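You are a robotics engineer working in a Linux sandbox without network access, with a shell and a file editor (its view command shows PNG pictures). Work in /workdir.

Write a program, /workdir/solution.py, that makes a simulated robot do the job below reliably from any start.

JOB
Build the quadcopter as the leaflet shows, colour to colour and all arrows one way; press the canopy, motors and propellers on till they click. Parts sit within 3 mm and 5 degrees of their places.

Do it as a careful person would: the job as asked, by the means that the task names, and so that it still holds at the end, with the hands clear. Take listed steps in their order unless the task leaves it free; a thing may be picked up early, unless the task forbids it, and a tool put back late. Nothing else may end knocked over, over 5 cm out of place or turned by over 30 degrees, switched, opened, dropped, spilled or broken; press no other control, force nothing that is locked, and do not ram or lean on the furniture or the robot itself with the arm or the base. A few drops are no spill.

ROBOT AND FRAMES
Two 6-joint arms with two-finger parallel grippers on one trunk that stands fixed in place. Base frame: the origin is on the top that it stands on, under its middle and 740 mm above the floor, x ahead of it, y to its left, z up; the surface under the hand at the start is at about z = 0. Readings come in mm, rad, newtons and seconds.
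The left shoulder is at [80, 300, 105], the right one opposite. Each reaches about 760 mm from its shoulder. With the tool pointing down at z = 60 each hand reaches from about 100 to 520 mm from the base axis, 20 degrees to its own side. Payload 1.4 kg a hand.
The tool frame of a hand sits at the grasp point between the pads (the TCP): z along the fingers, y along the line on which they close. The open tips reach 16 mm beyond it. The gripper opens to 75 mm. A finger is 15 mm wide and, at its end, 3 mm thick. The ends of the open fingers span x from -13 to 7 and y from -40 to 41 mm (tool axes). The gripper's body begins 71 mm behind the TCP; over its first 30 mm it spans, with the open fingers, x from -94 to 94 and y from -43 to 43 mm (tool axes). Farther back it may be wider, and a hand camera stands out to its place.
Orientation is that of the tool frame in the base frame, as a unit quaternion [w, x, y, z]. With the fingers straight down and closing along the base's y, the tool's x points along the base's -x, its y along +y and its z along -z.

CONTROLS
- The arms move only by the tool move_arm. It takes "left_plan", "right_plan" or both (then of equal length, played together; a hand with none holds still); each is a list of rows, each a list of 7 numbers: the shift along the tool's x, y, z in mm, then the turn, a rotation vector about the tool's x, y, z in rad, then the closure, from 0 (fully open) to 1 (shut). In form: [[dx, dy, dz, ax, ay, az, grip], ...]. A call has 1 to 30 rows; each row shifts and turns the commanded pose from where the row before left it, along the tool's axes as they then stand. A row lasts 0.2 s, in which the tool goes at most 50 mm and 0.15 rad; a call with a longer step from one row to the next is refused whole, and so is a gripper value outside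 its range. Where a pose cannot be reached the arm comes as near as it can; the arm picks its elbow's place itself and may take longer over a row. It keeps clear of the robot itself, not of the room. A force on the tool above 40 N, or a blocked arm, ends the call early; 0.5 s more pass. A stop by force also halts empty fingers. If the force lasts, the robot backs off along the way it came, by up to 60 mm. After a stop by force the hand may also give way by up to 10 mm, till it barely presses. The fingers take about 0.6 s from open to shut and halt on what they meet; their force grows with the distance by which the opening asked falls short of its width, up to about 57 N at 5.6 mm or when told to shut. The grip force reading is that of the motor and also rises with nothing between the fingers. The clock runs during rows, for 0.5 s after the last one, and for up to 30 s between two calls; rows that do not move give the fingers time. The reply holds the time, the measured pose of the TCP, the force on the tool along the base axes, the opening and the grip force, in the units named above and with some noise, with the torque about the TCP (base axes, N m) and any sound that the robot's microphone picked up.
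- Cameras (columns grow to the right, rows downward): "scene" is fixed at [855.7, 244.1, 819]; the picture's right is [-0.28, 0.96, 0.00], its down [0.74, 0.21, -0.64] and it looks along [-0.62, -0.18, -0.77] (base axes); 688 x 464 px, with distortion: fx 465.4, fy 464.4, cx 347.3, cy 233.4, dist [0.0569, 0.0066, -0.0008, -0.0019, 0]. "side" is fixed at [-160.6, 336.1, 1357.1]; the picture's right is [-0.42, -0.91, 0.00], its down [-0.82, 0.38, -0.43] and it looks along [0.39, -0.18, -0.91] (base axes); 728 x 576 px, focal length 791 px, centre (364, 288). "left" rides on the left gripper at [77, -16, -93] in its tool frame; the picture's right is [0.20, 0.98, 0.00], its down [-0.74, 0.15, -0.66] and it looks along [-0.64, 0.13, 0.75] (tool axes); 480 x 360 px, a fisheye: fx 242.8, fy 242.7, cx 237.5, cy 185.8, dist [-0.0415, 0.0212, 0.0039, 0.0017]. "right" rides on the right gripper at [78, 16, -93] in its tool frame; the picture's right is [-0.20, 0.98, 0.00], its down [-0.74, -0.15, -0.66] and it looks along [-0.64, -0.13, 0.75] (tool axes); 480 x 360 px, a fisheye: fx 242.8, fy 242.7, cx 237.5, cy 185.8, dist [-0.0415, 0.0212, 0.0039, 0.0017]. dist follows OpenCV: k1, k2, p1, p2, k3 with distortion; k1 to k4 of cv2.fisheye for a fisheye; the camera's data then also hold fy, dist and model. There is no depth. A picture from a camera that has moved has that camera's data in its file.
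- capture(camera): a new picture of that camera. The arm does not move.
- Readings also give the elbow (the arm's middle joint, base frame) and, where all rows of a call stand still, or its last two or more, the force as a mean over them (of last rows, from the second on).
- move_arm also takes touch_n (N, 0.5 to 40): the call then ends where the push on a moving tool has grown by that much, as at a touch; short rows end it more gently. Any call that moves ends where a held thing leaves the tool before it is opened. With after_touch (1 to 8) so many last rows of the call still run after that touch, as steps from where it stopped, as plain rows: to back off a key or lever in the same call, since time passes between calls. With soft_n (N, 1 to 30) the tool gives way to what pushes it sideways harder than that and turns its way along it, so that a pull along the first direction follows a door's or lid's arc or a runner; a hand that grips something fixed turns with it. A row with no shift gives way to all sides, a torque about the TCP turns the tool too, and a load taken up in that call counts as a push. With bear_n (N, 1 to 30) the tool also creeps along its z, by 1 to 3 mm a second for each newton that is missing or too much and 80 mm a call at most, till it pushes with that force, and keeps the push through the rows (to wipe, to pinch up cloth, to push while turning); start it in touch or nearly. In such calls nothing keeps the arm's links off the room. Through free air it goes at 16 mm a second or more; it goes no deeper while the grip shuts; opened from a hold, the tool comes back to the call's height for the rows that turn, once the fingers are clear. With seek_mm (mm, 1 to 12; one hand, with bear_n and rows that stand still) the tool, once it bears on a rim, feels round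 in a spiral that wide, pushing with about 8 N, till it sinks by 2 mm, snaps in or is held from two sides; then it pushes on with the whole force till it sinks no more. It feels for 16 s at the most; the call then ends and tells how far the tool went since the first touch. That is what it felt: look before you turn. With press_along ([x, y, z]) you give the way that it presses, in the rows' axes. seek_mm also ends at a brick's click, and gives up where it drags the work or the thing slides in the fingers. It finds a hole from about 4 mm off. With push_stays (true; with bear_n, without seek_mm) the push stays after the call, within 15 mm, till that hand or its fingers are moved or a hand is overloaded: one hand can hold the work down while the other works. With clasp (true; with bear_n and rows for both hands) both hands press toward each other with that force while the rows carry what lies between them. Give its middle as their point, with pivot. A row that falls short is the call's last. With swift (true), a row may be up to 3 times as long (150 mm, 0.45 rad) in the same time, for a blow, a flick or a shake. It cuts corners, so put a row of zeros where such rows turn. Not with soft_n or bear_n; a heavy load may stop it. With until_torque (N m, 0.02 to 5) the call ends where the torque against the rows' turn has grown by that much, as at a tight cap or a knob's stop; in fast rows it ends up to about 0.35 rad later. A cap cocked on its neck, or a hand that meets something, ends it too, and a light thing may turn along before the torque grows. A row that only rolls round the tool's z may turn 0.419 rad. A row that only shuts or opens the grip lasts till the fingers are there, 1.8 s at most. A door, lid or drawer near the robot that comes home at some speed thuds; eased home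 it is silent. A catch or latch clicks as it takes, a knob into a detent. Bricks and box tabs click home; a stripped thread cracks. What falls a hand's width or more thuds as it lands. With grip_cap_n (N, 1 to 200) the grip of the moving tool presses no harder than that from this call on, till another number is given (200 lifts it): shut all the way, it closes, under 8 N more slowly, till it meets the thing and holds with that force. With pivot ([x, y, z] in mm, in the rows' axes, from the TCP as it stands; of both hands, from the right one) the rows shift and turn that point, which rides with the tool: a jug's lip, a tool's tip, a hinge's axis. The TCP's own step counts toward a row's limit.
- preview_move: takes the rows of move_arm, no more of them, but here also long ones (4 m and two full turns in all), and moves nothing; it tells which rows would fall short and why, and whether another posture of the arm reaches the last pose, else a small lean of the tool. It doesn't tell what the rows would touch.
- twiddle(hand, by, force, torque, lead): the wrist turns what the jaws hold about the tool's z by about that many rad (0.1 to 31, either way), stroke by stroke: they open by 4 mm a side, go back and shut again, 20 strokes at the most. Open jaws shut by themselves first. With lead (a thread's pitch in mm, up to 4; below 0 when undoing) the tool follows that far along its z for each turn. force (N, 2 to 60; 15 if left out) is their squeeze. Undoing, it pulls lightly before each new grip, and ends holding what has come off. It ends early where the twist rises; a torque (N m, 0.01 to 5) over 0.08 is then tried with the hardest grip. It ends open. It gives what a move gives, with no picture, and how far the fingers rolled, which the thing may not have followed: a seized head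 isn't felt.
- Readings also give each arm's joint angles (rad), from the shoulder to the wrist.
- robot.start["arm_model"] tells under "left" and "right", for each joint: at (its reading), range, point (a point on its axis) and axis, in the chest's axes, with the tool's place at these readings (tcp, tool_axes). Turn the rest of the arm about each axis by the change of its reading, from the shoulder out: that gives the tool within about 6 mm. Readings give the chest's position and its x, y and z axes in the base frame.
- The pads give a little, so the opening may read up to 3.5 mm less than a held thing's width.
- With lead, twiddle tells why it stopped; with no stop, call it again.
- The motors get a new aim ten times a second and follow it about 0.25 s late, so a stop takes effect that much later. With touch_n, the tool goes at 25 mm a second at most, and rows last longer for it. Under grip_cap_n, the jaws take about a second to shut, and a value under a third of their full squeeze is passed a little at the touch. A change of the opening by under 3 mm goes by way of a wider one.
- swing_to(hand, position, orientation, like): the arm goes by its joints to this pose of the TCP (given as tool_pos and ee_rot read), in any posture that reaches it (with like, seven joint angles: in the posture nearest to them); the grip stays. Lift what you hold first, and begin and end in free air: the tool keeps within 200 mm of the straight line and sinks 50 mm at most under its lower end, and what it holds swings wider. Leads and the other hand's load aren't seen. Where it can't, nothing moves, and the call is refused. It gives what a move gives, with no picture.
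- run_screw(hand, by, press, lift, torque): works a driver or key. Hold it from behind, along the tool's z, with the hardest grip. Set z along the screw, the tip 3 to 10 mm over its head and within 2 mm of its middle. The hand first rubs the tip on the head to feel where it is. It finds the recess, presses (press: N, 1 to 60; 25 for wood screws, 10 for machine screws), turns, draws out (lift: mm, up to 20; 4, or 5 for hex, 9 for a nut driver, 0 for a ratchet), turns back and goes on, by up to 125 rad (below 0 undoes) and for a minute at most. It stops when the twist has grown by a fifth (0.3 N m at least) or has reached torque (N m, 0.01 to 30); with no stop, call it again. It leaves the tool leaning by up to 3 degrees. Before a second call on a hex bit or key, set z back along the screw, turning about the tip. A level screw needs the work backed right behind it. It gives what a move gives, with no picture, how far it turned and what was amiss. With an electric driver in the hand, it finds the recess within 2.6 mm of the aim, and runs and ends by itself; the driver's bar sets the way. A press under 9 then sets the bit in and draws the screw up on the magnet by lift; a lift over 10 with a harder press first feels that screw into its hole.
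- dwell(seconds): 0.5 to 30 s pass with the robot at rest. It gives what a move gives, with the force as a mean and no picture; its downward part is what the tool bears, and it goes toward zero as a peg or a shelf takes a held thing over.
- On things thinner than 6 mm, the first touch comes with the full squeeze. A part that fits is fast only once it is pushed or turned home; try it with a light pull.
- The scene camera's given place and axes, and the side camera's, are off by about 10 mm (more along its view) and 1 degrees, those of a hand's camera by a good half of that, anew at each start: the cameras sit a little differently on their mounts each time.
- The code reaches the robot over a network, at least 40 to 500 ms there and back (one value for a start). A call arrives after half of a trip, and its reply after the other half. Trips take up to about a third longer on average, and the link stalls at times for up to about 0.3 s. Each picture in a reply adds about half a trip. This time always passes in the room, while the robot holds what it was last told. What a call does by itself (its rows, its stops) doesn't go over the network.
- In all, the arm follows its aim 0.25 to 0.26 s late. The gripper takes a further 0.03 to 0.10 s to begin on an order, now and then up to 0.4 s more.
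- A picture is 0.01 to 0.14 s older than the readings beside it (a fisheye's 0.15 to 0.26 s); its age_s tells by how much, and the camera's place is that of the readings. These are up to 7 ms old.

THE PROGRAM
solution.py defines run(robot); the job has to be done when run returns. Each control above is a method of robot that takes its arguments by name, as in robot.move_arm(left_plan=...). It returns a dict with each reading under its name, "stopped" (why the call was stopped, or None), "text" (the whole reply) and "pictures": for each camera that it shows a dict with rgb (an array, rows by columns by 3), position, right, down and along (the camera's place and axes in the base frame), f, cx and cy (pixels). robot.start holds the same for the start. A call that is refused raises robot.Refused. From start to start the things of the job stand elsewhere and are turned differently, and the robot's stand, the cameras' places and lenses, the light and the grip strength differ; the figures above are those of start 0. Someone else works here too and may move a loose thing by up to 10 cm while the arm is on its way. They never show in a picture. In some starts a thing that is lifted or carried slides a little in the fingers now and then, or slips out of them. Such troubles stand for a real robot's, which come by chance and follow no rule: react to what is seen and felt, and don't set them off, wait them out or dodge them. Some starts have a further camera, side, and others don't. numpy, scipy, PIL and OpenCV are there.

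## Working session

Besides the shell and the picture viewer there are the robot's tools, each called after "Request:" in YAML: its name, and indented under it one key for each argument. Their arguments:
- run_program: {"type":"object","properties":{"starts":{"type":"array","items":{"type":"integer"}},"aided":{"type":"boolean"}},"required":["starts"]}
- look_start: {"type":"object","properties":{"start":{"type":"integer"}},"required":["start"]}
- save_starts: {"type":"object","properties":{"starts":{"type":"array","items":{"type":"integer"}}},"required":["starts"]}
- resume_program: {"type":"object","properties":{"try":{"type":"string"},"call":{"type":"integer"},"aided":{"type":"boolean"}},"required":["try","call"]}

Start 0 reads:
time_s: 0.0
left_tool_pos: [397.0, 294.5, 116.0]
left_ee_rot: [-0.006, -0.002, 1.0, -0.004]
left_force: [0.3, -0.2, -0.2]
left_wrist_torque: [-0.02, -0.03, 0.02]
left_gripper_width: 74.9
left_grip_force: 0.1
left_joint angles: [0.009, 0.438, 0.0, 1.326, 1.389, 1.56, 0.014]
left_elbow: [192.0, 299.1, 343.9]
right_tool_pos: [398.2, -293.9, 120.9]
right_ee_rot: [-0.012, 0.003, 1.0, 0.008]
right_force: [-0.4, 0.0, 0.9]
right_wrist_torque: [0.01, -0.03, -0.01]
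right_gripper_width: 74.9
right_grip_force: 0.1
right_joint angles: [0.009, 0.456, 0.0, 1.285, 1.426, 1.555, 0.014]
right_elbow: [196.1, -298.9, 342.1]
chest position: [0.1, -0.0, 105.0]
chest axes: [[1.0, 0.0, 0.0], [0.0, 1.0, 0.0], [0.0, 0.0, 1.0]]
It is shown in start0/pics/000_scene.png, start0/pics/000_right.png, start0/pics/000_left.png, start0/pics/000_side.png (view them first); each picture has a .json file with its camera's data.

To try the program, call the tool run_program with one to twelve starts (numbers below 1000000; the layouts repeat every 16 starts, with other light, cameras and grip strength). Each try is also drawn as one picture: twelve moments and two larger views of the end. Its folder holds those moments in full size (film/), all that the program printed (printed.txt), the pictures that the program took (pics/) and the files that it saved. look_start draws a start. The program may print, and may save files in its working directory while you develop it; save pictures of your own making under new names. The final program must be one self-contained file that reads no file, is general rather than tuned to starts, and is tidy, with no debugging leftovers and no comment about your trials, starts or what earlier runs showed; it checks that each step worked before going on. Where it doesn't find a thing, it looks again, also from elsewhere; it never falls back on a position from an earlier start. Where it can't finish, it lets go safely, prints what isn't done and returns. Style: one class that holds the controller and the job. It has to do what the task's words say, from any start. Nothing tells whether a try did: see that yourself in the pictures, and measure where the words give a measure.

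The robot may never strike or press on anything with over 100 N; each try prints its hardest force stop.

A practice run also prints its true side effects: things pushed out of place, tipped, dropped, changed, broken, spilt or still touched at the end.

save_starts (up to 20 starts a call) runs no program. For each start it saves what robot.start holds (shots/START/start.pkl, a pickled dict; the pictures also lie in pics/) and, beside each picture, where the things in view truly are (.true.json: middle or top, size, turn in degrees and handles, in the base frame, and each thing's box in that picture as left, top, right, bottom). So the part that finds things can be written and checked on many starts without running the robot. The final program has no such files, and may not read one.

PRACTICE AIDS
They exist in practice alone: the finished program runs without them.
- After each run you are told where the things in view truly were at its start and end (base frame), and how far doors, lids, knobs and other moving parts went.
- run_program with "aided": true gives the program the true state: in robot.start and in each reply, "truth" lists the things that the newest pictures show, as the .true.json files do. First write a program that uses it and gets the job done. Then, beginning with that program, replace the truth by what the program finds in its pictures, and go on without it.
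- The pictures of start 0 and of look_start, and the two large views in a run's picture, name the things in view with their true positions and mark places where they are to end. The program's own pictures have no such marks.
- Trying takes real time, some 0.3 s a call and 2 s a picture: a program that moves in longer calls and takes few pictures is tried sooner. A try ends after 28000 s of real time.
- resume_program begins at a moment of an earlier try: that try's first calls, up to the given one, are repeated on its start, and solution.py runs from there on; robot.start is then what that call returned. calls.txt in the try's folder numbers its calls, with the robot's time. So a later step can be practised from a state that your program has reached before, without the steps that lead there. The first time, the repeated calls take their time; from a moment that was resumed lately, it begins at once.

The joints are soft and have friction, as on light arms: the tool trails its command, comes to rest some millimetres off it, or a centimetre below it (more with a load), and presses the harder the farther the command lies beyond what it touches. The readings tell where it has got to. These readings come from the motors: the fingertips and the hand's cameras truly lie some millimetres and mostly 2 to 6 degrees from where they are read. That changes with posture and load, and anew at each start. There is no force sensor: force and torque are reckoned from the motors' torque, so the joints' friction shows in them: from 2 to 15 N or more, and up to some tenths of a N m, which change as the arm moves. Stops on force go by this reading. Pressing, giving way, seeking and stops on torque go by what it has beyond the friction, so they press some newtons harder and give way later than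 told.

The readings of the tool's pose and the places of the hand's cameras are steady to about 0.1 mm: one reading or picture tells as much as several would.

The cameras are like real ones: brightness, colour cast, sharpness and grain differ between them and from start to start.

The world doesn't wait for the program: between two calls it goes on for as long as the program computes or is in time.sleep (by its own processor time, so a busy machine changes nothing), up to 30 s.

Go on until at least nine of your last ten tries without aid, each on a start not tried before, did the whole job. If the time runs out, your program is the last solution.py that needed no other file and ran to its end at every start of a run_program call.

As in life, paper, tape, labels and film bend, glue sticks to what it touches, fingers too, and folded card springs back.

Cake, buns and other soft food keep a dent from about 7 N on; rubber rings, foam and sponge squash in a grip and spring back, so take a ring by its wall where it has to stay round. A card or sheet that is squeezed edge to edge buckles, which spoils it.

```bash
cd /workdir; ls -laR . | head -50; cat start0/pics/*.json; nproc; free -g; python3 -c "import cv2, scipy, numpy; print(cv2.__version__, scipy.__version__, numpy.__version__)"
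```

```text
.:
total 16
drwxr-xr-x  4 agent agent 4096 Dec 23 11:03 .
drwxr-xr-x 22 root  root  4096 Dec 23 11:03 ..
drwxr-xr-x  2 agent agent 4096 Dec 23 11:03 pics
drwxr-xr-x  3 agent agent 4096 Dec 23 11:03 start0

./pics:
total 8
drwxr-xr-x 2 agent agent 4096 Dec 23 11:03 .
drwxr-xr-x 4 agent agent 4096 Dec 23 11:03 ..

./start0:
total 12
drwxr-xr-x 3 agent agent 4096 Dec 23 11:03 .
drwxr-xr-x 4 agent agent 4096 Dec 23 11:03 ..
drwxr-xr-x 2 agent agent 4096 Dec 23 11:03 pics

./start0/pics:
total 1664
drwxr-xr-x 2 agent agent   4096 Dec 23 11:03 .
drwxr-xr-x 3 agent agent   4096 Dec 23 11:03 ..
-rw-r--r-- 1 agent agent    270 Jan  1  1970 000_left.json
-rw-r--r-- 1 agent agent 260118 Jan  1  1970 000_left.png
-rw-r--r-- 1 agent agent    272 Jan  1  1970 000_right.json
-rw-r--r-- 1 agent agent 212986 Jan  1  1970 000_right.png
-rw-r--r-- 1 agent agent    273 Jan  1  1970 000_scene.json
-rw-r--r-- 1 agent agent 478074 Jan  1  1970 000_scene.png
-rw-r--r-- 1 agent agent    197 Jan  1  1970 000_side.json
-rw-r--r-- 1 agent agent 723581 Jan  1  1970 000_side.png
{"position": [321.3, 278.8, 210.4], "right": [-0.206, 0.9785, -0.0077], "down": [0.7453, 0.162, 0.6467], "along": [0.6341, 0.1275, -0.7627], "f": 242.8, "cx": 237.5, "cy": 185.8, "fy": 242.7, "dist": [-0.0415, 0.0212, 0.0039, 0.0017], "model": "fisheye", "age_s": 0.246}{"position": [322.3, -278.9, 215.8], "right": [0.2087, 0.9779, 0.0102], "down": [0.7522, -0.1672, 0.6374], "along": [0.625, -0.1253, -0.7705], "f": 242.8, "cx": 237.5, "cy": 185.8, "fy": 242.7, "dist": [-0.0415, 0.0212, 0.0039, 0.0017], "model": "fisheye", "age_s": 0.183}{"position": [855.7, 244.1, 819.0], "right": [-0.2784, 0.9605, 0.0], "down": [0.7364, 0.2134, -0.642], "along": [-0.6166, -0.1787, -0.7667], "f": 465.4, "cx": 347.3, "cy": 233.4, "fy":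 464.4, "dist": [0.0569, 0.0066, -0.0008, -0.0019, 0], "model": "radial", "age_s": 0.071}{"position": [-160.6, 336.1, 1357.1], "right": [-0.4168, -0.909, 0.0], "down": [-0.8227, 0.3772, -0.4253], "along": [0.3866, -0.1772, -0.9051], "f": 791.3, "cx": 364.0, "cy": 288.0, "age_s": 0.042}2
               total        used        free      shared  buff/cache   available
Mem:               3           0           3           0           0           3
Swap:              0           0           0
4.12.0 1.16.1 2.3.5
```

View /workdir/start0/pics/000_scene.png

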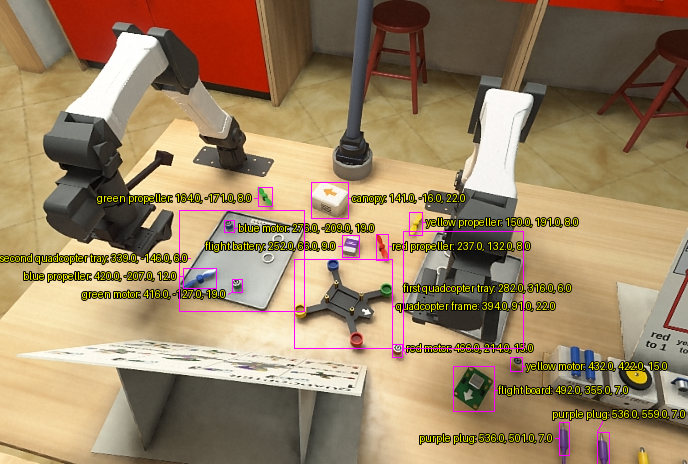

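View /workdir/start0/pics/000_right.png

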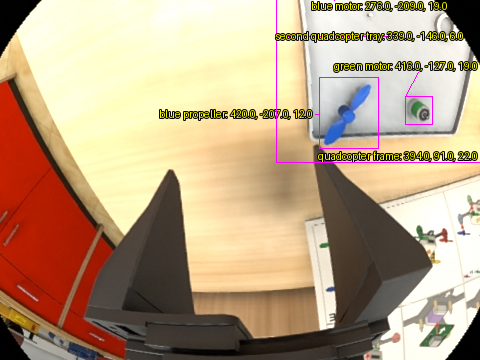

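View /workdir/start0/pics/000_left.png

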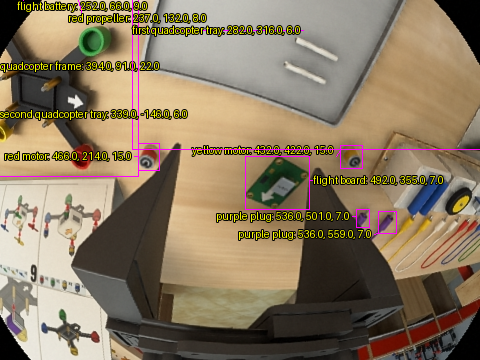

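View /workdir/start0/pics/000_side.png

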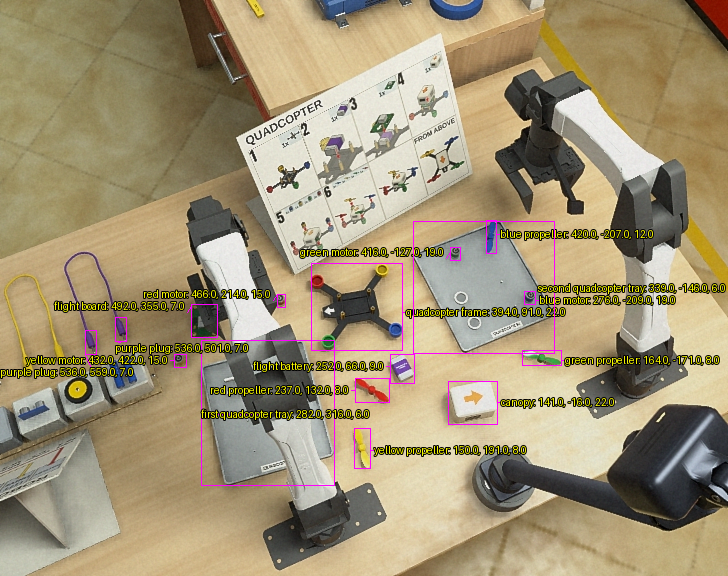

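Request:
save_starts:
  starts: [0,1,2,3,4,5,6,7,8,9,10,11,12,13,14,15]

```text
shots/0: start.pkl, pics/000_scene.true.json, pics/000_right.true.json, pics/000_left.true.json, pics/000_side.true.json
shots/1: start.pkl, pics/000_scene.true.json, pics/000_right.true.json, pics/000_left.true.json, pics/000_side.true.json
shots/2: start.pkl, pics/000_scene.true.json, pics/000_right.true.json, pics/000_left.true.json, pics/000_side.true.json
shots/3: start.pkl, pics/000_scene.true.json, pics/000_right.true.json, pics/000_left.true.json, pics/000_side.true.json
shots/4: start.pkl, pics/000_scene.true.json, pics/000_right.true.json, pics/000_left.true.json, pics/000_side.true.json
shots/5: start.pkl, pics/000_scene.true.json, pics/000_right.true.json, pics/000_left.true.json, pics/000_side.true.json
shots/6: start.pkl, pics/000_scene.true.json, pics/000_right.true.json, pics/000_left.true.json, pics/000_side.true.json
shots/7: start.pkl, pics/000_scene.true.json, pics/000_right.true.json, pics/000_left.true.json, pics/000_side.true.json
shots/8: start.pkl, pics/000_scene.true.json, pics/000_right.true.json, pics/000_left.true.json, pics/000_side.true.json
shots/9: start.pkl, pics/000_scene.true.json, pics/000_right.true.json, pics/000_left.true.json, pics/000_side.true.json
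shots/10: start.pkl, pics/000_scene.true.json, pics/000_right.true.json, pics/000_left.true.json, pics/000_side.true.json
shots/11: start.pkl, pics/000_scene.true.json, pics/000_right.true.json, pics/000_left.true.json, pics/000_side.true.json
shots/12: start.pkl, pics/000_scene.true.json, pics/000_right.true.json, pics/000_left.true.json, pics/000_side.true.json
shots/13: start.pkl, pics/000_scene.true.json, pics/000_right.true.json, pics/000_left.true.json, pics/000_side.true.json
shots/14: start.pkl, pics/000_scene.true.json, pics/000_right.true.json, pics/000_left.true.json, pics/000_side.true.json
shots/15: start.pkl, pics/000_scene.true.json, pics/000_right.true.json, pics/000_left.true.json, pics/000_side.true.json
```

```bash
cd /workdir; ls shots/0 shots/0/pics; python3 -m json.tool shots/0/pics/000_side.true.json | tr -d ' \n' ; echo; python3 -c "
import pickle
d=pickle.load(open('shots/0/start.pkl','rb'))
for k,v in d.items():
    if k=='pictures':
        for c,p in v.items(): print(c,{a:(b.shape if a=='rgb' else b) for a,b in p.items()})
    else: print(k,':',v)
"
```

```text
shots/0:
pics
start.pkl

shots/0/pics:
000_left.json
000_left.png
000_left.true.json
000_right.json
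000_right.png
000_right.true.json
000_scene.json
000_scene.png
000_scene.true.json
000_side.json
000_side.png
000_side.true.json
{"time_s":0.0,"things":[{"name":"quadcopterframe","centre":[394.0,91.0,22.0],"size":[148.0,148.0,43.0],"yaw":166.0,"tilt":0,"foot_top_z":[0.0,43.0],"box":[311,263,402,350]},{"name":"flightbattery","centre":[252.0,66.0,9.0],"size":[28.0,44.0,18.0],"yaw":91.0,"tilt":0,"foot_top_z":[0.0,18.0],"box":[390,354,414,383]},{"name":"flightboard","centre":[492.0,355.0,7.0],"size":[47.0,66.0,14.0],"yaw":68.0,"tilt":0,"foot_top_z":[0.0,14.0],"box":[191,304,217,337]},{"name":"canopy","centre":[141.0,-16.0,22.0],"size":[55.0,74.0,44.0],"yaw":-13.0,"tilt":0,"foot_top_z":[0.0,45.0],"box":[448,381,497,424]},{"name":"redmotor","centre":[466.0,214.0,15.0],"size":[17.0,17.0,30.0],"yaw":61.0,"tilt":0,"foot_top_z":[0.0,30.0],"box":[277,294,285,307]},{"name":"greenmotor","centre":[416.0,-127.0,19.0],"size":[17.0,17.0,30.0],"yaw":-4.0,"tilt":0,"foot_top_z":[4.0,34.0],"box":[450,247,460,260]},{"name":"yellowmotor","centre":[432.0,422.0,15.0],"size":[17.0,17.0,30.0],"yaw":72.0,"tilt":0,"foot_top_z":[0.0,30.0],"box":[174,354,186,367]},{"name":"bluemotor","centre":[276.0,-209.0,19.0],"size":[17.0,17.0,30.0],"yaw":109.0,"tilt":0,"foot_top_z":[4.0,34.0],"box":[524,291,535,304]},{"name":"redpropeller","centre":[237.0,132.0,8.0],"size":[72.0,13.0,16.0],"yaw":30.0,"tilt":0,"foot_top_z":[0.0,17.0],"box":[355,378,389,402]},{"name":"greenpropeller","centre":[164.0,-171.0,8.0],"size":[72.0,13.0,16.0],"yaw":48.0,"tilt":0,"foot_top_z":[0.0,17.0],"box":[522,350,561,365]},{"name":"yellowpropeller","centre":[150.0,191.0,8.0],"size":[72.0,13.0,16.0],"yaw":172.0,"tilt":0,"foot_top_z":[0.0,17.0],"box":[354,428,370,468]},{"name":"bluepropeller","centre":[420.0,-207.0,12.0],"size":[72.0,13.0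,16.0],"yaw":-36.0,"tilt":0,"foot_top_z":[4.0,21.0],"box":[486,220,496,253]},{"name":"firstquadcoptertray","centre":[282.0,316.0,6.0],"size":[190.0,220.0,12.0],"yaw":-99.0,"tilt":0,"foot_top_z":[0.0,12.0],"box":[201,340,334,485]},{"name":"secondquadcoptertray","centre":[339.0,-146.0,6.0],"size":[190.0,220.0,11.0],"yaw":-91.0,"tilt":0,"foot_top_z":[0.0,11.0],"box":[413,221,554,353]},{"name":"purpleplug","centre":[536.0,501.0,7.0],"size":[13.0,13.0,50.0],"yaw":90.0,"tilt":90,"foot_top_z":[0.0,13.0],"box":[115,317,126,341]},{"name":"purpleplug","centre":[536.0,559.0,7.0],"size":[13.0,13.0,50.0],"yaw":90.0,"tilt":90,"foot_top_z":[0.0,13.0],"box":[85,330,96,354]}]}
stopped : None
text : time_s: 0.0
left_tool_pos: [397.0, 294.5, 116.0]
left_ee_rot: [-0.006, -0.002, 1.0, -0.004]
left_force: [0.3, -0.2, -0.2]
left_wrist_torque: [-0.02, -0.03, 0.02]
left_gripper_width: 74.9
left_grip_force: 0.1
left_joint angles: [0.009, 0.438, 0.0, 1.326, 1.389, 1.56, 0.014]
left_elbow: [192.0, 299.1, 343.9]
right_tool_pos: [398.2, -293.9, 120.9]
right_ee_rot: [-0.012, 0.003, 1.0, 0.008]
right_force: [-0.4, 0.0, 0.9]
right_wrist_torque: [0.01, -0.03, -0.01]
right_gripper_width: 74.9
right_grip_force: 0.1
right_joint angles: [0.009, 0.456, 0.0, 1.285, 1.426, 1.555, 0.014]
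right_elbow: [196.1, -298.9, 342.1]
chest position: [0.1, -0.0, 105.0]
chest axes: [[1.0, 0.0, 0.0], [0.0, 1.0, 0.0], [0.0, 0.0, 1.0]]
time_s : 0.0
left_tool_pos : [397.0, 294.5, 116.0]
left_ee_rot : [-0.006, -0.002, 1.0, -0.004]
left_force : [0.3, -0.2, -0.2]
left_wrist_torque : [-0.02, -0.03, 0.02]
left_gripper_width : 74.9
left_grip_force : 0.1
left_joint angles : [0.009, 0.438, 0.0, 1.326, 1.389, 1.56, 0.014]
left_elbow : [192.0, 299.1, 343.9]
right_tool_pos : [398.2, -293.9, 120.9]
right_ee_rot : [-0.012, 0.003, 1.0, 0.008]
right_force : [-0.4, 0.0, 0.9]
right_wrist_torque : [0.01, -0.03, -0.01]
right_gripper_width : 74.9
right_grip_force : 0.1
right_joint angles : [0.009, 0.456, 0.0, 1.285, 1.426, 1.555, 0.014]
right_elbow : [196.1, -298.9, 342.1]
chest position : [0.1, -0.0, 105.0]
chest axes : [[1.0, 0.0, 0.0], [0.0, 1.0, 0.0], [0.0, 0.0, 1.0]]
scene {'position': array([855.7, 244.1, 819. ]), 'right': array([-0.2784,  0.9605,  0.    ]), 'down': array([ 0.7364,  0.2134, -0.642 ]), 'along': array([-0.6166, -0.1787, -0.7667]), 'f': 465.4, 'cx': 347.3, 'cy': 233.4, 'fy': 464.4, 'dist': array([ 0.0569,  0.0066, -0.0008, -0.0019,  0.    ]), 'model': 'radial', 'age_s': 0.071, 'rgb': (464, 688, 3)}
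right {'position': array([ 322.3, -278.9,  215.8]), 'right': array([0.2087, 0.9779, 0.0102]), 'down': array([ 0.7522, -0.1672,  0.6374]), 'along': array([ 0.625 , -0.1253, -0.7705]), 'f': 242.8, 'cx': 237.5, 'cy': 185.8, 'fy': 242.7, 'dist': array([-0.0415,  0.0212,  0.0039,  0.0017]), 'model': 'fisheye', 'age_s': 0.183, 'rgb': (360, 480, 3)}
left {'position': array([321.3, 278.8, 210.4]), 'right': array([-0.206 ,  0.9785, -0.0077]), 'down': array([0.7453, 0.162 , 0.6467]), 'along': array([ 0.6341,  0.1275, -0.7627]), 'f': 242.8, 'cx': 237.5, 'cy': 185.8, 'fy': 242.7, 'dist': array([-0.0415,  0.0212,  0.0039,  0.0017]), 'model': 'fisheye', 'age_s': 0.246, 'rgb': (360, 480, 3)}
side {'position': array([-160.6,  336.1, 1357.1]), 'right': array([-0.4168, -0.909 ,  0.    ]), 'down': array([-0.8227,  0.3772, -0.4253]), 'along': array([ 0.3866, -0.1772, -0.9051]), 'f': 791.3, 'cx': 364.0, 'cy': 288.0, 'age_s': 0.042, 'rgb': (576, 728, 3)}
arm_model : {'left': {'at': [0.0096, 0.43808, 0.0, 1.32697, 1.38858, 1.5612, 0.01344], 'range': [[-2.58309, 3.01942], [-1.53589, 2.05949], [0.0, 0.0], [0.03491, 3.05433], [-1.53589, 1.53589], [0.03491, 3.10669], [-2.05949, 2.05949]], 'point': [[60.0, 300.0, -40.9], [80.0, 299.8, 0.0], [80.0, 299.8, 0.0], [192.0, 298.7, 239.1], [443.9, 296.3, 250.7], [482.5, 296.0, 176.2], [442.6, 296.0, 141.4]], 'axis': [[0.0, 0.0, -1.0], [0.0095, 1.0, 0.0], [0.0, 0.0, 0.0], [0.0095, 1.0, 0.0], [0.0095, 1.0, 0.0], [0.9999, -0.0095, -0.012], [0.0121, 0.0095, 0.9999]], 'slides': [False, False, False, False, False, False, False], 'tcp': [397.0, 294.6, 11.0], 'tool_axes': [[-0.9999, -0.004, 0.0122], [-0.0041, 0.9999, -0.0095], [-0.0121, -0.0095, -0.9999]]}, 'right': {'at': [0.00803, 0.45553, 0.0, 1.28421, 1.42524, 1.55456, 0.01344], 'range': [[-2.58309, 3.01942],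 [-1.53589, 2.05949], [0.0, 0.0], [0.03491, 3.05433], [-1.53589, 1.53589], [0.03491, 3.10669], [-2.05949, 2.05949]], 'point': [[60.0, -300.0, -40.9], [80.0, -299.8, 0.0], [80.0, -299.8, 0.0], [196.1, -298.9, 237.1], [447.7, -296.8, 255.1], [485.5, -296.6, 180.2], [445.2, -296.3, 145.8]], 'axis': [[0.0, 0.0, 1.0], [-0.0081, 1.0, 0.0], [0.0, 0.0, 0.0], [-0.0081, 1.0, 0.0], [-0.0081, 1.0, 0.0], [-0.9997, -0.0081, 0.0234], [-0.0235, 0.0161, -0.9996]], 'slides': [False, False, False, False, False, False, False], 'tcp': [398.1, -294.0, 15.9], 'tool_axes': [[-0.9997, 0.0053, 0.0236], [0.0057, 0.9999, 0.0159], [-0.0235, 0.0161, -0.9996]]}}
```

```bash
cd /workdir; mkdir -p dev v; cat > dev/util.py <<'E'
import pickle, json, glob, os, numpy as np, cv2
def load(s): return pickle.load(open(f'/workdir/shots/{s}/start.pkl','rb'))
def truth(s):
    T={}
    for f in glob.glob(f'/workdir/shots/{s}/pics/*.true.json'):
        for t in json.load(open(f))['things']: T[t['name']]=t
    return T
def sheet(ims,cols,out,scale=1,labels=None):
    h=max(i.shape[0] for i in ims); w=max(i.shape[1] for i in ims)
    rows=(len(ims)+cols-1)//cols
    S=np.zeros((rows*h,cols*w,3),np.uint8)
    for k,i in enumerate(ims):
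        S[k//cols*h:k//cols*h+i.shape[0],k%cols*w:k%cols*w+i.shape[1]]=i
        if labels: cv2.putText(S,str(labels[k]),(k%cols*w+3,k//cols*h+16),0,0.55,(255,0,255),2)
    if scale!=1: S=cv2.resize(S,None,fx=scale,fy=scale,interpolation=cv2.INTER_CUBIC if scale>1 else cv2.INTER_AREA)
    cv2.imwrite(out,S)
E
cd dev; python3 -c "
from util import *
for s in range(16):
    d=load(s); T=truth(s)
    print('---',s,{c:(p['rgb'].shape[:2],p['position'].tolist(),p['f']) for c,p in d['pictures'].items() if c!='right'}, d['chest position'])
    print('; '.join(f\"{n} {[int(x) for x in t['centre']]} y{t['yaw']:.0f}\"+(f\" T{t['tilt']}\" if t['tilt'] else '') for n,t in sorted(T.items())))
    print([ (n,t['size']) for n,t in sorted(T.items()) if n in ('canopy','quadcopter frame','red motor','red propeller','flight board','flight battery')])
for k in range(4):
  sheet([cv2.imread(f'../shots/{s}/pics/000_side.png') for s in range(4*k,4*k+4)],2,f'../v/side{k}.png',1.2,range(4*k,4*k+4))
  sheet([cv2.imread(f'../shots/{s}/pics/000_scene.png') for s in range(4*k,4*k+4)],2,f'../v/scene{k}.png',1.2,range(4*k,4*k+4))
"
```

```text
--- 0 {'scene': ((464, 688), [855.7, 244.1, 819.0], 465.4), 'left': ((360, 480), [321.3, 278.8, 210.4], 242.8), 'side': ((576, 728), [-160.6, 336.1, 1357.1], 791.3)} [0.1, -0.0, 105.0]
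blue motor [276, -209, 19] y109; blue propeller [420, -207, 12] y-36; canopy [141, -16, 22] y-13; first quadcopter tray [282, 316, 6] y-99; flight battery [252, 66, 9] y91; flight board [492, 355, 7] y68; green motor [416, -127, 19] y-4; green propeller [164, -171, 8] y48; purple plug [536, 559, 7] y90 T90; quadcopter frame [394, 91, 22] y166; red motor [466, 214, 15] y61; red propeller [237, 132, 8] y30; second quadcopter tray [339, -146, 6] y-91; yellow motor [432, 422, 15] y72; yellow propeller [150, 191, 8] y172
[('canopy', [55.0, 74.0, 44.0]), ('flight battery', [28.0, 44.0, 18.0]), ('flight board', [47.0, 66.0, 14.0]), ('quadcopter frame', [148.0, 148.0, 43.0]), ('red motor', [17.0, 17.0, 30.0]), ('red propeller', [72.0, 13.0, 16.0])]
--- 1 {'scene': ((464, 688), [-228.4, -819.9, 1021.8], 612.8), 'left': ((360, 480), [321.9, 279.4, 204.8], 242.8), 'side': ((576, 728), [119.2, 109.3, 1044.8], 595.8)} [-0.1, -0.0, 105.0]
blue motor [262, -228, 19] y-105; blue propeller [331, -361, 9] y45 T5; canopy [390, -255, 26] y-90; first quadcopter tray [320, 200, 6] y-89; flight battery [481, 243, 9] y62; flight board [330, 257, 15] y-151 T5; green motor [156, -143, 15] y125; green propeller [486, -259, 8] y82; purple plug [536, 459, 7] y90 T90; quadcopter frame [179, -16, 22] y83; red motor [330, 22, 15] y116; red propeller [339, -52, 8] y29; second quadcopter tray [330, -255, 6] y-90; yellow motor [394, 133, 19] y61; yellow propeller [394, 61, 8] y169
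[('canopy', [55.0, 74.0, 44.0]), ('flight battery', [28.0, 44.0, 18.0]), ('flight board', [47.0, 66.0, 14.0]), ('quadcopter frame', [148.0, 148.0, 43.0]), ('red motor', [17.0, 17.0, 30.0]), ('red propeller', [72.0, 13.0, 16.0])]
--- 2 {'scene': ((464, 688), [1124.2, 452.2, 854.4], 612.8), 'left': ((360, 480), [319.6, 278.9, 209.9], 242.8), 'side': ((576, 728), [18.1, 14.2, 1011.9], 604.5)} [0.1, 0.2, 105.0]
blue motor [213, 19, 15] y130; blue propeller [415, -166, 12] y-28; canopy [315, -285, 26] y92; first quadcopter tray [330, 195, 6] y-90; flight battery [366, 151, 13] y91; flight board [298, 167, 14] y11 T5; green motor [482, -210, 15] y-161; green propeller [150, -5, 8] y-26; purple plug [536, 459, 7] y90 T90; quadcopter frame [364, -42, 22] y-94; red motor [477, 76, 15] y-179; red propeller [342, 328, 8] y-97; second quadcopter tray [326, -246, 6] y-88; yellow motor [170, -177, 15] y40; yellow propeller [426, 298, 9] y-143 T9
[('canopy', [55.0, 74.0, 44.0]), ('flight battery', [28.0, 44.0, 18.0]), ('flight board', [47.0, 66.0, 14.0]), ('quadcopter frame', [148.0, 148.0, 43.0]), ('red motor', [17.0, 17.0, 30.0]), ('red propeller', [72.0, 13.0, 16.0])]
--- 3 {'scene': ((464, 688), [-170.2, -474.0, 762.8], 544.7), 'left': ((360, 480), [321.9, 279.4, 209.9], 242.8), 'side': ((576, 728), [-253.9, 71.7, 1316.4], 791.3)} [-0.1, 0.1, 104.9]
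blue motor [14, -169, 15] y-175; blue propeller [180, -75, 12] y-172; canopy [325, -130, 26] y175; first quadcopter tray [280, 295, 6] y-90; flight battery [164, 175, 9] y77; flight board [377, 314, 18] y-180 T2; green motor [176, 117, 15] y135; green propeller [243, -293, 8] y-21; purple plug [486, 501, 7] y90 T90; quadcopter frame [313, 42, 22] y-85; quadcopter leaflet [538, 137, 133] y-85; red motor [289, 163, 15] y100; red propeller [117, 67, 8] y153; second quadcopter tray [280, -155, 6] y-90; yellow motor [186, -8, 15] y69; yellow propeller [221, 399, 9] y66 T10
[('canopy', [55.0, 74.0, 44.0]), ('flight battery', [28.0, 44.0, 18.0]), ('flight board', [47.0, 66.0, 14.0]), ('quadcopter frame', [148.0, 148.0, 43.0]), ('red motor', [17.0, 17.0, 30.0]), ('red propeller', [72.0, 13.0, 16.0])]
--- 4 {'scene': ((464, 688), [-156.9, 395.0, 867.8], 512.5), 'left': ((360, 480), [317.6, 279.9, 216.3], 242.8), 'side': ((576, 728), [-50.8, -215.1, 1013.9], 550.9)} [0.1, 0.0, 104.9]
blue motor [194, 51, 15] y-76; blue propeller [465, -172, 8] y-82; canopy [390, -255, 26] y-90; first quadcopter tray [330, 195, 6] y-90; flight battery [507, 237, 9] y-77; flight board [360, 167, 14] y78 T4; green motor [423, -180, 19] y-176; green propeller [213, -362, 8] y-55; purple plug [536, 401, 7] y90 T90; quadcopter frame [312, -16, 22] y-77; red motor [177, -99, 15] y19; red propeller [435, -16, 8] y-95; second quadcopter tray [330, -255, 6] y-90; yellow motor [190, 178, 15] y27; yellow plug [538, 517, 7] y90 T90; yellow propeller [257, 323, 8] y7
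[('canopy', [55.0, 74.0, 44.0]), ('flight battery', [28.0, 44.0, 18.0]), ('flight board', [47.0, 66.0, 14.0]), ('quadcopter frame', [148.0, 148.0, 43.0]), ('red motor', [17.0, 17.0, 30.0]), ('red propeller', [72.0, 13.0, 16.0])]
--- 5 {'scene': ((464, 688), [-132.2, -308.5, 856.8], 519.5), 'left': ((360, 480), [320.3, 279.0, 210.8], 242.8), 'side': ((576, 728), [-74.8, 92.4, 1337.8], 791.3)} [-0.1, 0.1, 105.0]
blue motor [176, -210, 15] y-7; blue propeller [213, -47, 8] y-125; canopy [313, -221, 26] y162; first quadcopter tray [330, 245, 6] y-90; flight battery [191, 196, 9] y-176; flight board [390, 285, 19] y-90; green motor [158, -31, 15] y19; green propeller [239, -268, 12] y-107; purple plug [536, 509, 7] y90 T90; quadcopter frame [346, 7, 22] y-13; red motor [466, 336, 15] y-10; red propeller [337, 229, 12] y156; second quadcopter tray [330, -205, 6] y-90; yellow motor [209, 131, 15] y-50; yellow propeller [333, 351, 9] y75 T9
[('canopy', [55.0, 74.0, 44.0]), ('flight battery', [28.0, 44.0, 18.0]), ('flight board', [47.0, 66.0, 14.0]), ('quadcopter frame', [148.0, 148.0, 43.0]), ('red motor', [17.0, 17.0, 30.0]), ('red propeller', [72.0, 13.0, 16.0])]
--- 6 {'scene': ((464, 688), [-163.2, -342.8, 895.1], 565.5), 'left': ((360, 480), [321.0, 278.9, 209.9], 242.8), 'side': ((576, 728), [-30.6, 369.2, 1039.3], 635.2)} [-0.0, -0.1, 105.0]
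blue motor [197, 126, 15] y128; blue propeller [452, 10, 9] y8 T9; canopy [390, -55, 26] y-90; first quadcopter tray [330, 395, 6] y-90; flight battery [362, 260, 9] y158; flight board [368, 484, 17] y117 T11; green motor [375, 20, 19] y35; green propeller [137, -101, 8] y157; purple plug [536, 601, 7] y90 T90; quadcopter frame [398, 134, 22] y177; quadcopter leaflet [636, 235, 133] y-85; red motor [271, 109, 15] y138; red propeller [471, 444, 8] y-40; second quadcopter tray [330, -55, 6] y-90; yellow motor [207, 382, 15] y-167; yellow propeller [84, 428, 8] y123
[('canopy', [55.0, 74.0, 44.0]), ('flight battery', [28.0, 44.0, 18.0]), ('flight board', [47.0, 66.0, 14.0]), ('quadcopter frame', [148.0, 148.0, 43.0]), ('red motor', [17.0, 17.0, 30.0]), ('red propeller', [72.0, 13.0, 16.0])]
--- 7 {'scene': ((464, 688), [-139.4, -336.5, 929.6], 596.7), 'left': ((360, 480), [320.6, 278.6, 209.7], 242.8), 'side': ((576, 728), [219.8, 288.3, 1456.2], 791.3)} [0.0, -0.1, 105.0]
blue motor [143, -55, 15] y-162; blue propeller [399, -156, 12] y-50; canopy [181, 71, 22] y1; first quadcopter tray [330, 295, 6] y-90; flight battery [382, 229, 13] y-54; flight board [298, 194, 16] y-116 T17; green motor [404, -79, 19] y-77; green propeller [229, -242, 9] y92 T9; purple plug [536, 559, 7] y90 T90; quadcopter frame [341, 53, 22] y-92; red motor [237, 439, 15] y-156; red propeller [558, 389, 8] y-73; second quadcopter tray [339, -144, 6] y-93; yellow motor [234, 177, 15] y-104; yellow propeller [134, 215, 8] y62
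[('canopy', [55.0, 74.0, 44.0]), ('flight battery', [28.0, 44.0, 18.0]), ('flight board', [47.0, 66.0, 14.0]), ('quadcopter frame', [148.0, 148.0, 43.0]), ('red motor', [17.0, 17.0, 30.0]), ('red propeller', [72.0, 13.0, 16.0])]
--- 8 {'scene': ((464, 688), [951.2, 160.4, 709.0], 547.6), 'left': ((360, 480), [321.1, 279.7, 209.7], 242.8), 'side': ((576, 728), [95.7, -5.7, 1041.1], 713.6)} [-0.1, 0.1, 105.0]
blue motor [173, -273, 15] y-128; blue propeller [158, -87, 8] y177; canopy [390, -255, 26] y-90; first quadcopter tray [319, 196, 6] y-89; flight battery [327, 202, 13] y31; flight board [182, 171, 7] y-1; green motor [464, -32, 15] y88; green propeller [474, -273, 8] y-105; purple plug [536, 459, 7] y90 T90; quadcopter frame [352, -13, 22] y-88; red motor [161, -41, 15] y11; red propeller [496, 303, 8] y-97; second quadcopter tray [330, -255, 6] y-90; yellow motor [239, 201, 19] y-169; yellow propeller [166, 40, 8] y52
[('canopy', [55.0, 74.0, 44.0]), ('flight battery', [28.0, 44.0, 18.0]), ('flight board', [47.0, 66.0, 14.0]), ('quadcopter frame', [148.0, 148.0, 43.0]), ('red motor', [17.0, 17.0, 30.0]), ('red propeller', [72.0, 13.0, 16.0])]
--- 9 {'scene': ((464, 688), [798.5, -167.9, 864.8], 507.6), 'left': ((360, 480), [320.9, 279.1, 209.7], 242.8), 'side': ((576, 728), [6.6, -104.4, 1035.8], 678.4)} [0.1, -0.1, 105.0]
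blue motor [165, -63, 15] y153; blue propeller [278, -275, 8] y15; canopy [436, 111, 22] y134; first quadcopter tray [330, 295, 6] y-90; flight battery [329, 288, 13] y176; flight board [170, 338, 7] y152; green motor [428, 9, 15] y125; green propeller [426, -235, 12] y-156; purple plug [536, 559, 7] y90 T90; quadcopter frame [281, 81, 22] y14; red motor [273, 415, 15] y127; red propeller [269, 284, 12] y-101; second quadcopter tray [330, -155, 6] y-90; yellow motor [178, 229, 15] y104; yellow propeller [566, 318, 8] y99
[('canopy', [55.0, 74.0, 44.0]), ('flight battery', [28.0, 44.0, 18.0]), ('flight board', [47.0, 66.0, 14.0]), ('quadcopter frame', [148.0, 148.0, 43.0]), ('red motor', [17.0, 17.0, 30.0]), ('red propeller', [72.0, 13.0, 16.0])]
--- 10 {'scene': ((464, 688), [-514.3, 718.5, 770.3], 612.8), 'left': ((360, 480), [322.1, 279.8, 208.7], 242.8), 'side': ((576, 728), [-44.9, 7.2, 989.7], 712.4)} [-0.2, 0.2, 105.2]
blue motor [398, -149, 15] y133; blue propeller [374, -334, 12] y28; canopy [390, -255, 26] y-90; first quadcopter tray [330, 195, 6] y-90; flight battery [457, 305, 9] y5; flight board [424, -2, 7] y-15; green motor [268, -231, 19] y31; green propeller [402, -85, 8] y-143; purple plug [536, 401, 7] y90 T90; quadcopter frame [235, -24, 22] y91; quadcopter leaflet [627, -136, 133] y-85; red motor [144, 148, 15] y103; red propeller [292, 270, 12] y107; second quadcopter tray [330, -255, 6] y-90; yellow motor [256, 341, 15] y-113; yellow propeller [357, 278, 12] y-1
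[('canopy', [55.0, 74.0, 44.0]), ('flight battery', [28.0, 44.0, 18.0]), ('flight board', [47.0, 66.0, 14.0]), ('quadcopter frame', [148.0, 148.0, 43.0]), ('red motor', [17.0, 17.0, 30.0]), ('red propeller', [72.0, 13.0, 16.0])]
--- 11 {'scene': ((464, 688), [9.5, -515.9, 810.6], 612.8), 'left': ((360, 480), [320.8, 280.0, 209.8], 242.8), 'side': ((576, 728), [-152.8, 405.3, 1331.3], 791.3)} [-0.1, -0.3, 105.0]
blue motor [257, -48, 15] y163; blue propeller [369, -141, 12] y153; canopy [364, 62, 22] y40; first quadcopter tray [269, 318, 6] y-96; flight battery [73, 92, 9] y-146; flight board [386, 434, 17] y160 T3; green motor [80, 36, 15] y85; green propeller [185, -173, 12] y172; purple plug [486, 559, 7] y90 T90; quadcopter frame [222, 92, 22] y88; red motor [166, 245, 19] y-132; red propeller [141, 375, 7] y97 T90; second quadcopter tray [280, -155, 6] y-90; yellow motor [266, 386, 19] y-40; yellow propeller [372, 340, 12] y20
[('canopy', [55.0, 74.0, 44.0]), ('flight battery', [28.0, 44.0, 18.0]), ('flight board', [47.0, 66.0, 14.0]), ('quadcopter frame', [148.0, 148.0, 43.0]), ('red motor', [17.0, 17.0, 30.0]), ('red propeller', [72.0, 13.0, 16.0])]
--- 12 {'scene': ((464, 688), [888.4, -0.3, 806.9], 540.7), 'left': ((360, 480), [320.5, 278.6, 210.2], 242.8), 'side': ((576, 728), [-41.0, -64.9, 1043.9], 637.6)} [-0.2, 0.1, 105.1]
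blue motor [474, -35, 15] y110; blue propeller [274, -196, 12] y-153; canopy [386, -189, 26] y171; first quadcopter tray [340, 311, 6] y-86; flight battery [187, 57, 9] y166; flight board [442, 388, 18] y90 T2; green motor [249, -312, 15] y119; green propeller [158, -150, 8] y-79; purple plug [536, 559, 7] y90 T90; quadcopter frame [344, 50, 22] y77; red motor [472, 81, 15] y-21; red propeller [307, 223, 12] y-45; second quadcopter tray [330, -155, 6] y-90; yellow motor [421, 180, 15] y-131; yellow propeller [211, 248, 8] y-78
[('canopy', [55.0, 74.0, 44.0]), ('flight battery', [28.0, 44.0, 18.0]), ('flight board', [47.0, 66.0, 14.0]), ('quadcopter frame', [148.0, 148.0, 43.0]), ('red motor', [17.0, 17.0, 30.0]), ('red propeller', [72.0, 13.0, 16.0])]
--- 13 {'scene': ((464, 688), [713.5, -205.7, 888.6], 612.8), 'left': ((360, 480), [322.1, 279.0, 208.6], 242.8), 'side': ((576, 728), [-35.8, 33.7, 1009.7], 717.4)} [0.2, -0.0, 105.0]
blue motor [243, -211, 19] y8; blue propeller [121, -116, 8] y71; canopy [400, -224, 26] y-7; first quadcopter tray [330, 195, 6] y-90; flight battery [169, 285, 9] y95; flight board [339, 120, 17] y-2 T2; green motor [402, -132, 15] y96; green propeller [209, -128, 8] y-79; purple plug [536, 401, 7] y90 T90; quadcopter frame [354, -24, 22] y-94; quadcopter leaflet [574, -150, 133] y-87; red motor [210, 189, 15] y-151; red propeller [148, 7, 8] y47; second quadcopter tray [330, -255, 6] y-90; yellow motor [311, 382, 15] y-79; yellow propeller [519, 247, 8] y-18
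[('canopy', [55.0, 74.0, 44.0]), ('flight battery', [28.0, 44.0, 18.0]), ('flight board', [47.0, 66.0, 14.0]), ('quadcopter frame', [148.0, 148.0, 43.0]), ('red motor', [17.0, 17.0, 30.0]), ('red propeller', [72.0, 13.0, 16.0])]
--- 14 {'scene': ((464, 688), [926.8, -17.2, 621.8], 531.1), 'left': ((360, 480), [320.1, 279.3, 210.8], 242.8), 'side': ((576, 728), [-22.5, -11.2, 947.4], 604.6)} [0.0, 0.1, 105.0]
blue motor [461, -52, 15] y170; blue propeller [341, -170, 12] y-23; canopy [409, -273, 26] y-180; first quadcopter tray [294, 208, 6] y-96; flight battery [340, 67, 9] y-176; flight board [140, 179, 7] y-60; green motor [222, -48, 15] y-67; green propeller [183, -129, 8] y-111; purple plug [536, 459, 7] y90 T90; quadcopter frame [328, -48, 22] y-178; red motor [339, 121, 19] y-130; red propeller [174, 37, 8] y-85; second quadcopter tray [330, -255, 6] y-90; yellow motor [454, 207, 15] y-58; yellow propeller [337, 192, 12] y135
[('canopy', [55.0, 74.0, 44.0]), ('flight battery', [28.0, 44.0, 18.0]), ('flight board', [47.0, 66.0, 14.0]), ('quadcopter frame', [148.0, 148.0, 43.0]), ('red motor', [17.0, 17.0, 30.0]), ('red propeller', [72.0, 13.0, 16.0])]
--- 15 {'scene': ((464, 688), [913.5, -63.1, 724.0], 514.9), 'left': ((360, 480), [320.7, 279.1, 207.2], 242.8), 'side': ((576, 728), [-97.6, -11.0, 1003.4], 733.9)} [-0.0, -0.1, 105.1]
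blue motor [483, -344, 15] y88; blue propeller [108, -152, 8] y29; canopy [285, -265, 26] y-112; flight battery [248, 155, 13] y155; flight board [355, 84, 17] y-102 T9; green motor [206, -285, 19] y-87; green propeller [133, -50, 8] y137; purple plug [486, 409, 7] y90 T90; quadcopter frame [354, -97, 22] y105; red motor [438, 122, 15] y-30; red propeller [84, 112, 8] y162; second quadcopter tray [280, -305, 6] y-90; yellow motor [181, 220, 19] y-24; yellow plug [488, 467, 7] y90 T90; yellow propeller [523, 191, 8] y-180
[('canopy', [55.0, 74.0, 44.0]), ('flight battery', [28.0, 44.0, 18.0]), ('flight board', [47.0, 66.0, 14.0]), ('quadcopter frame', [148.0, 148.0, 43.0]), ('red motor', [17.0, 17.0, 30.0]), ('red propeller', [72.0, 13.0, 16.0])]
```

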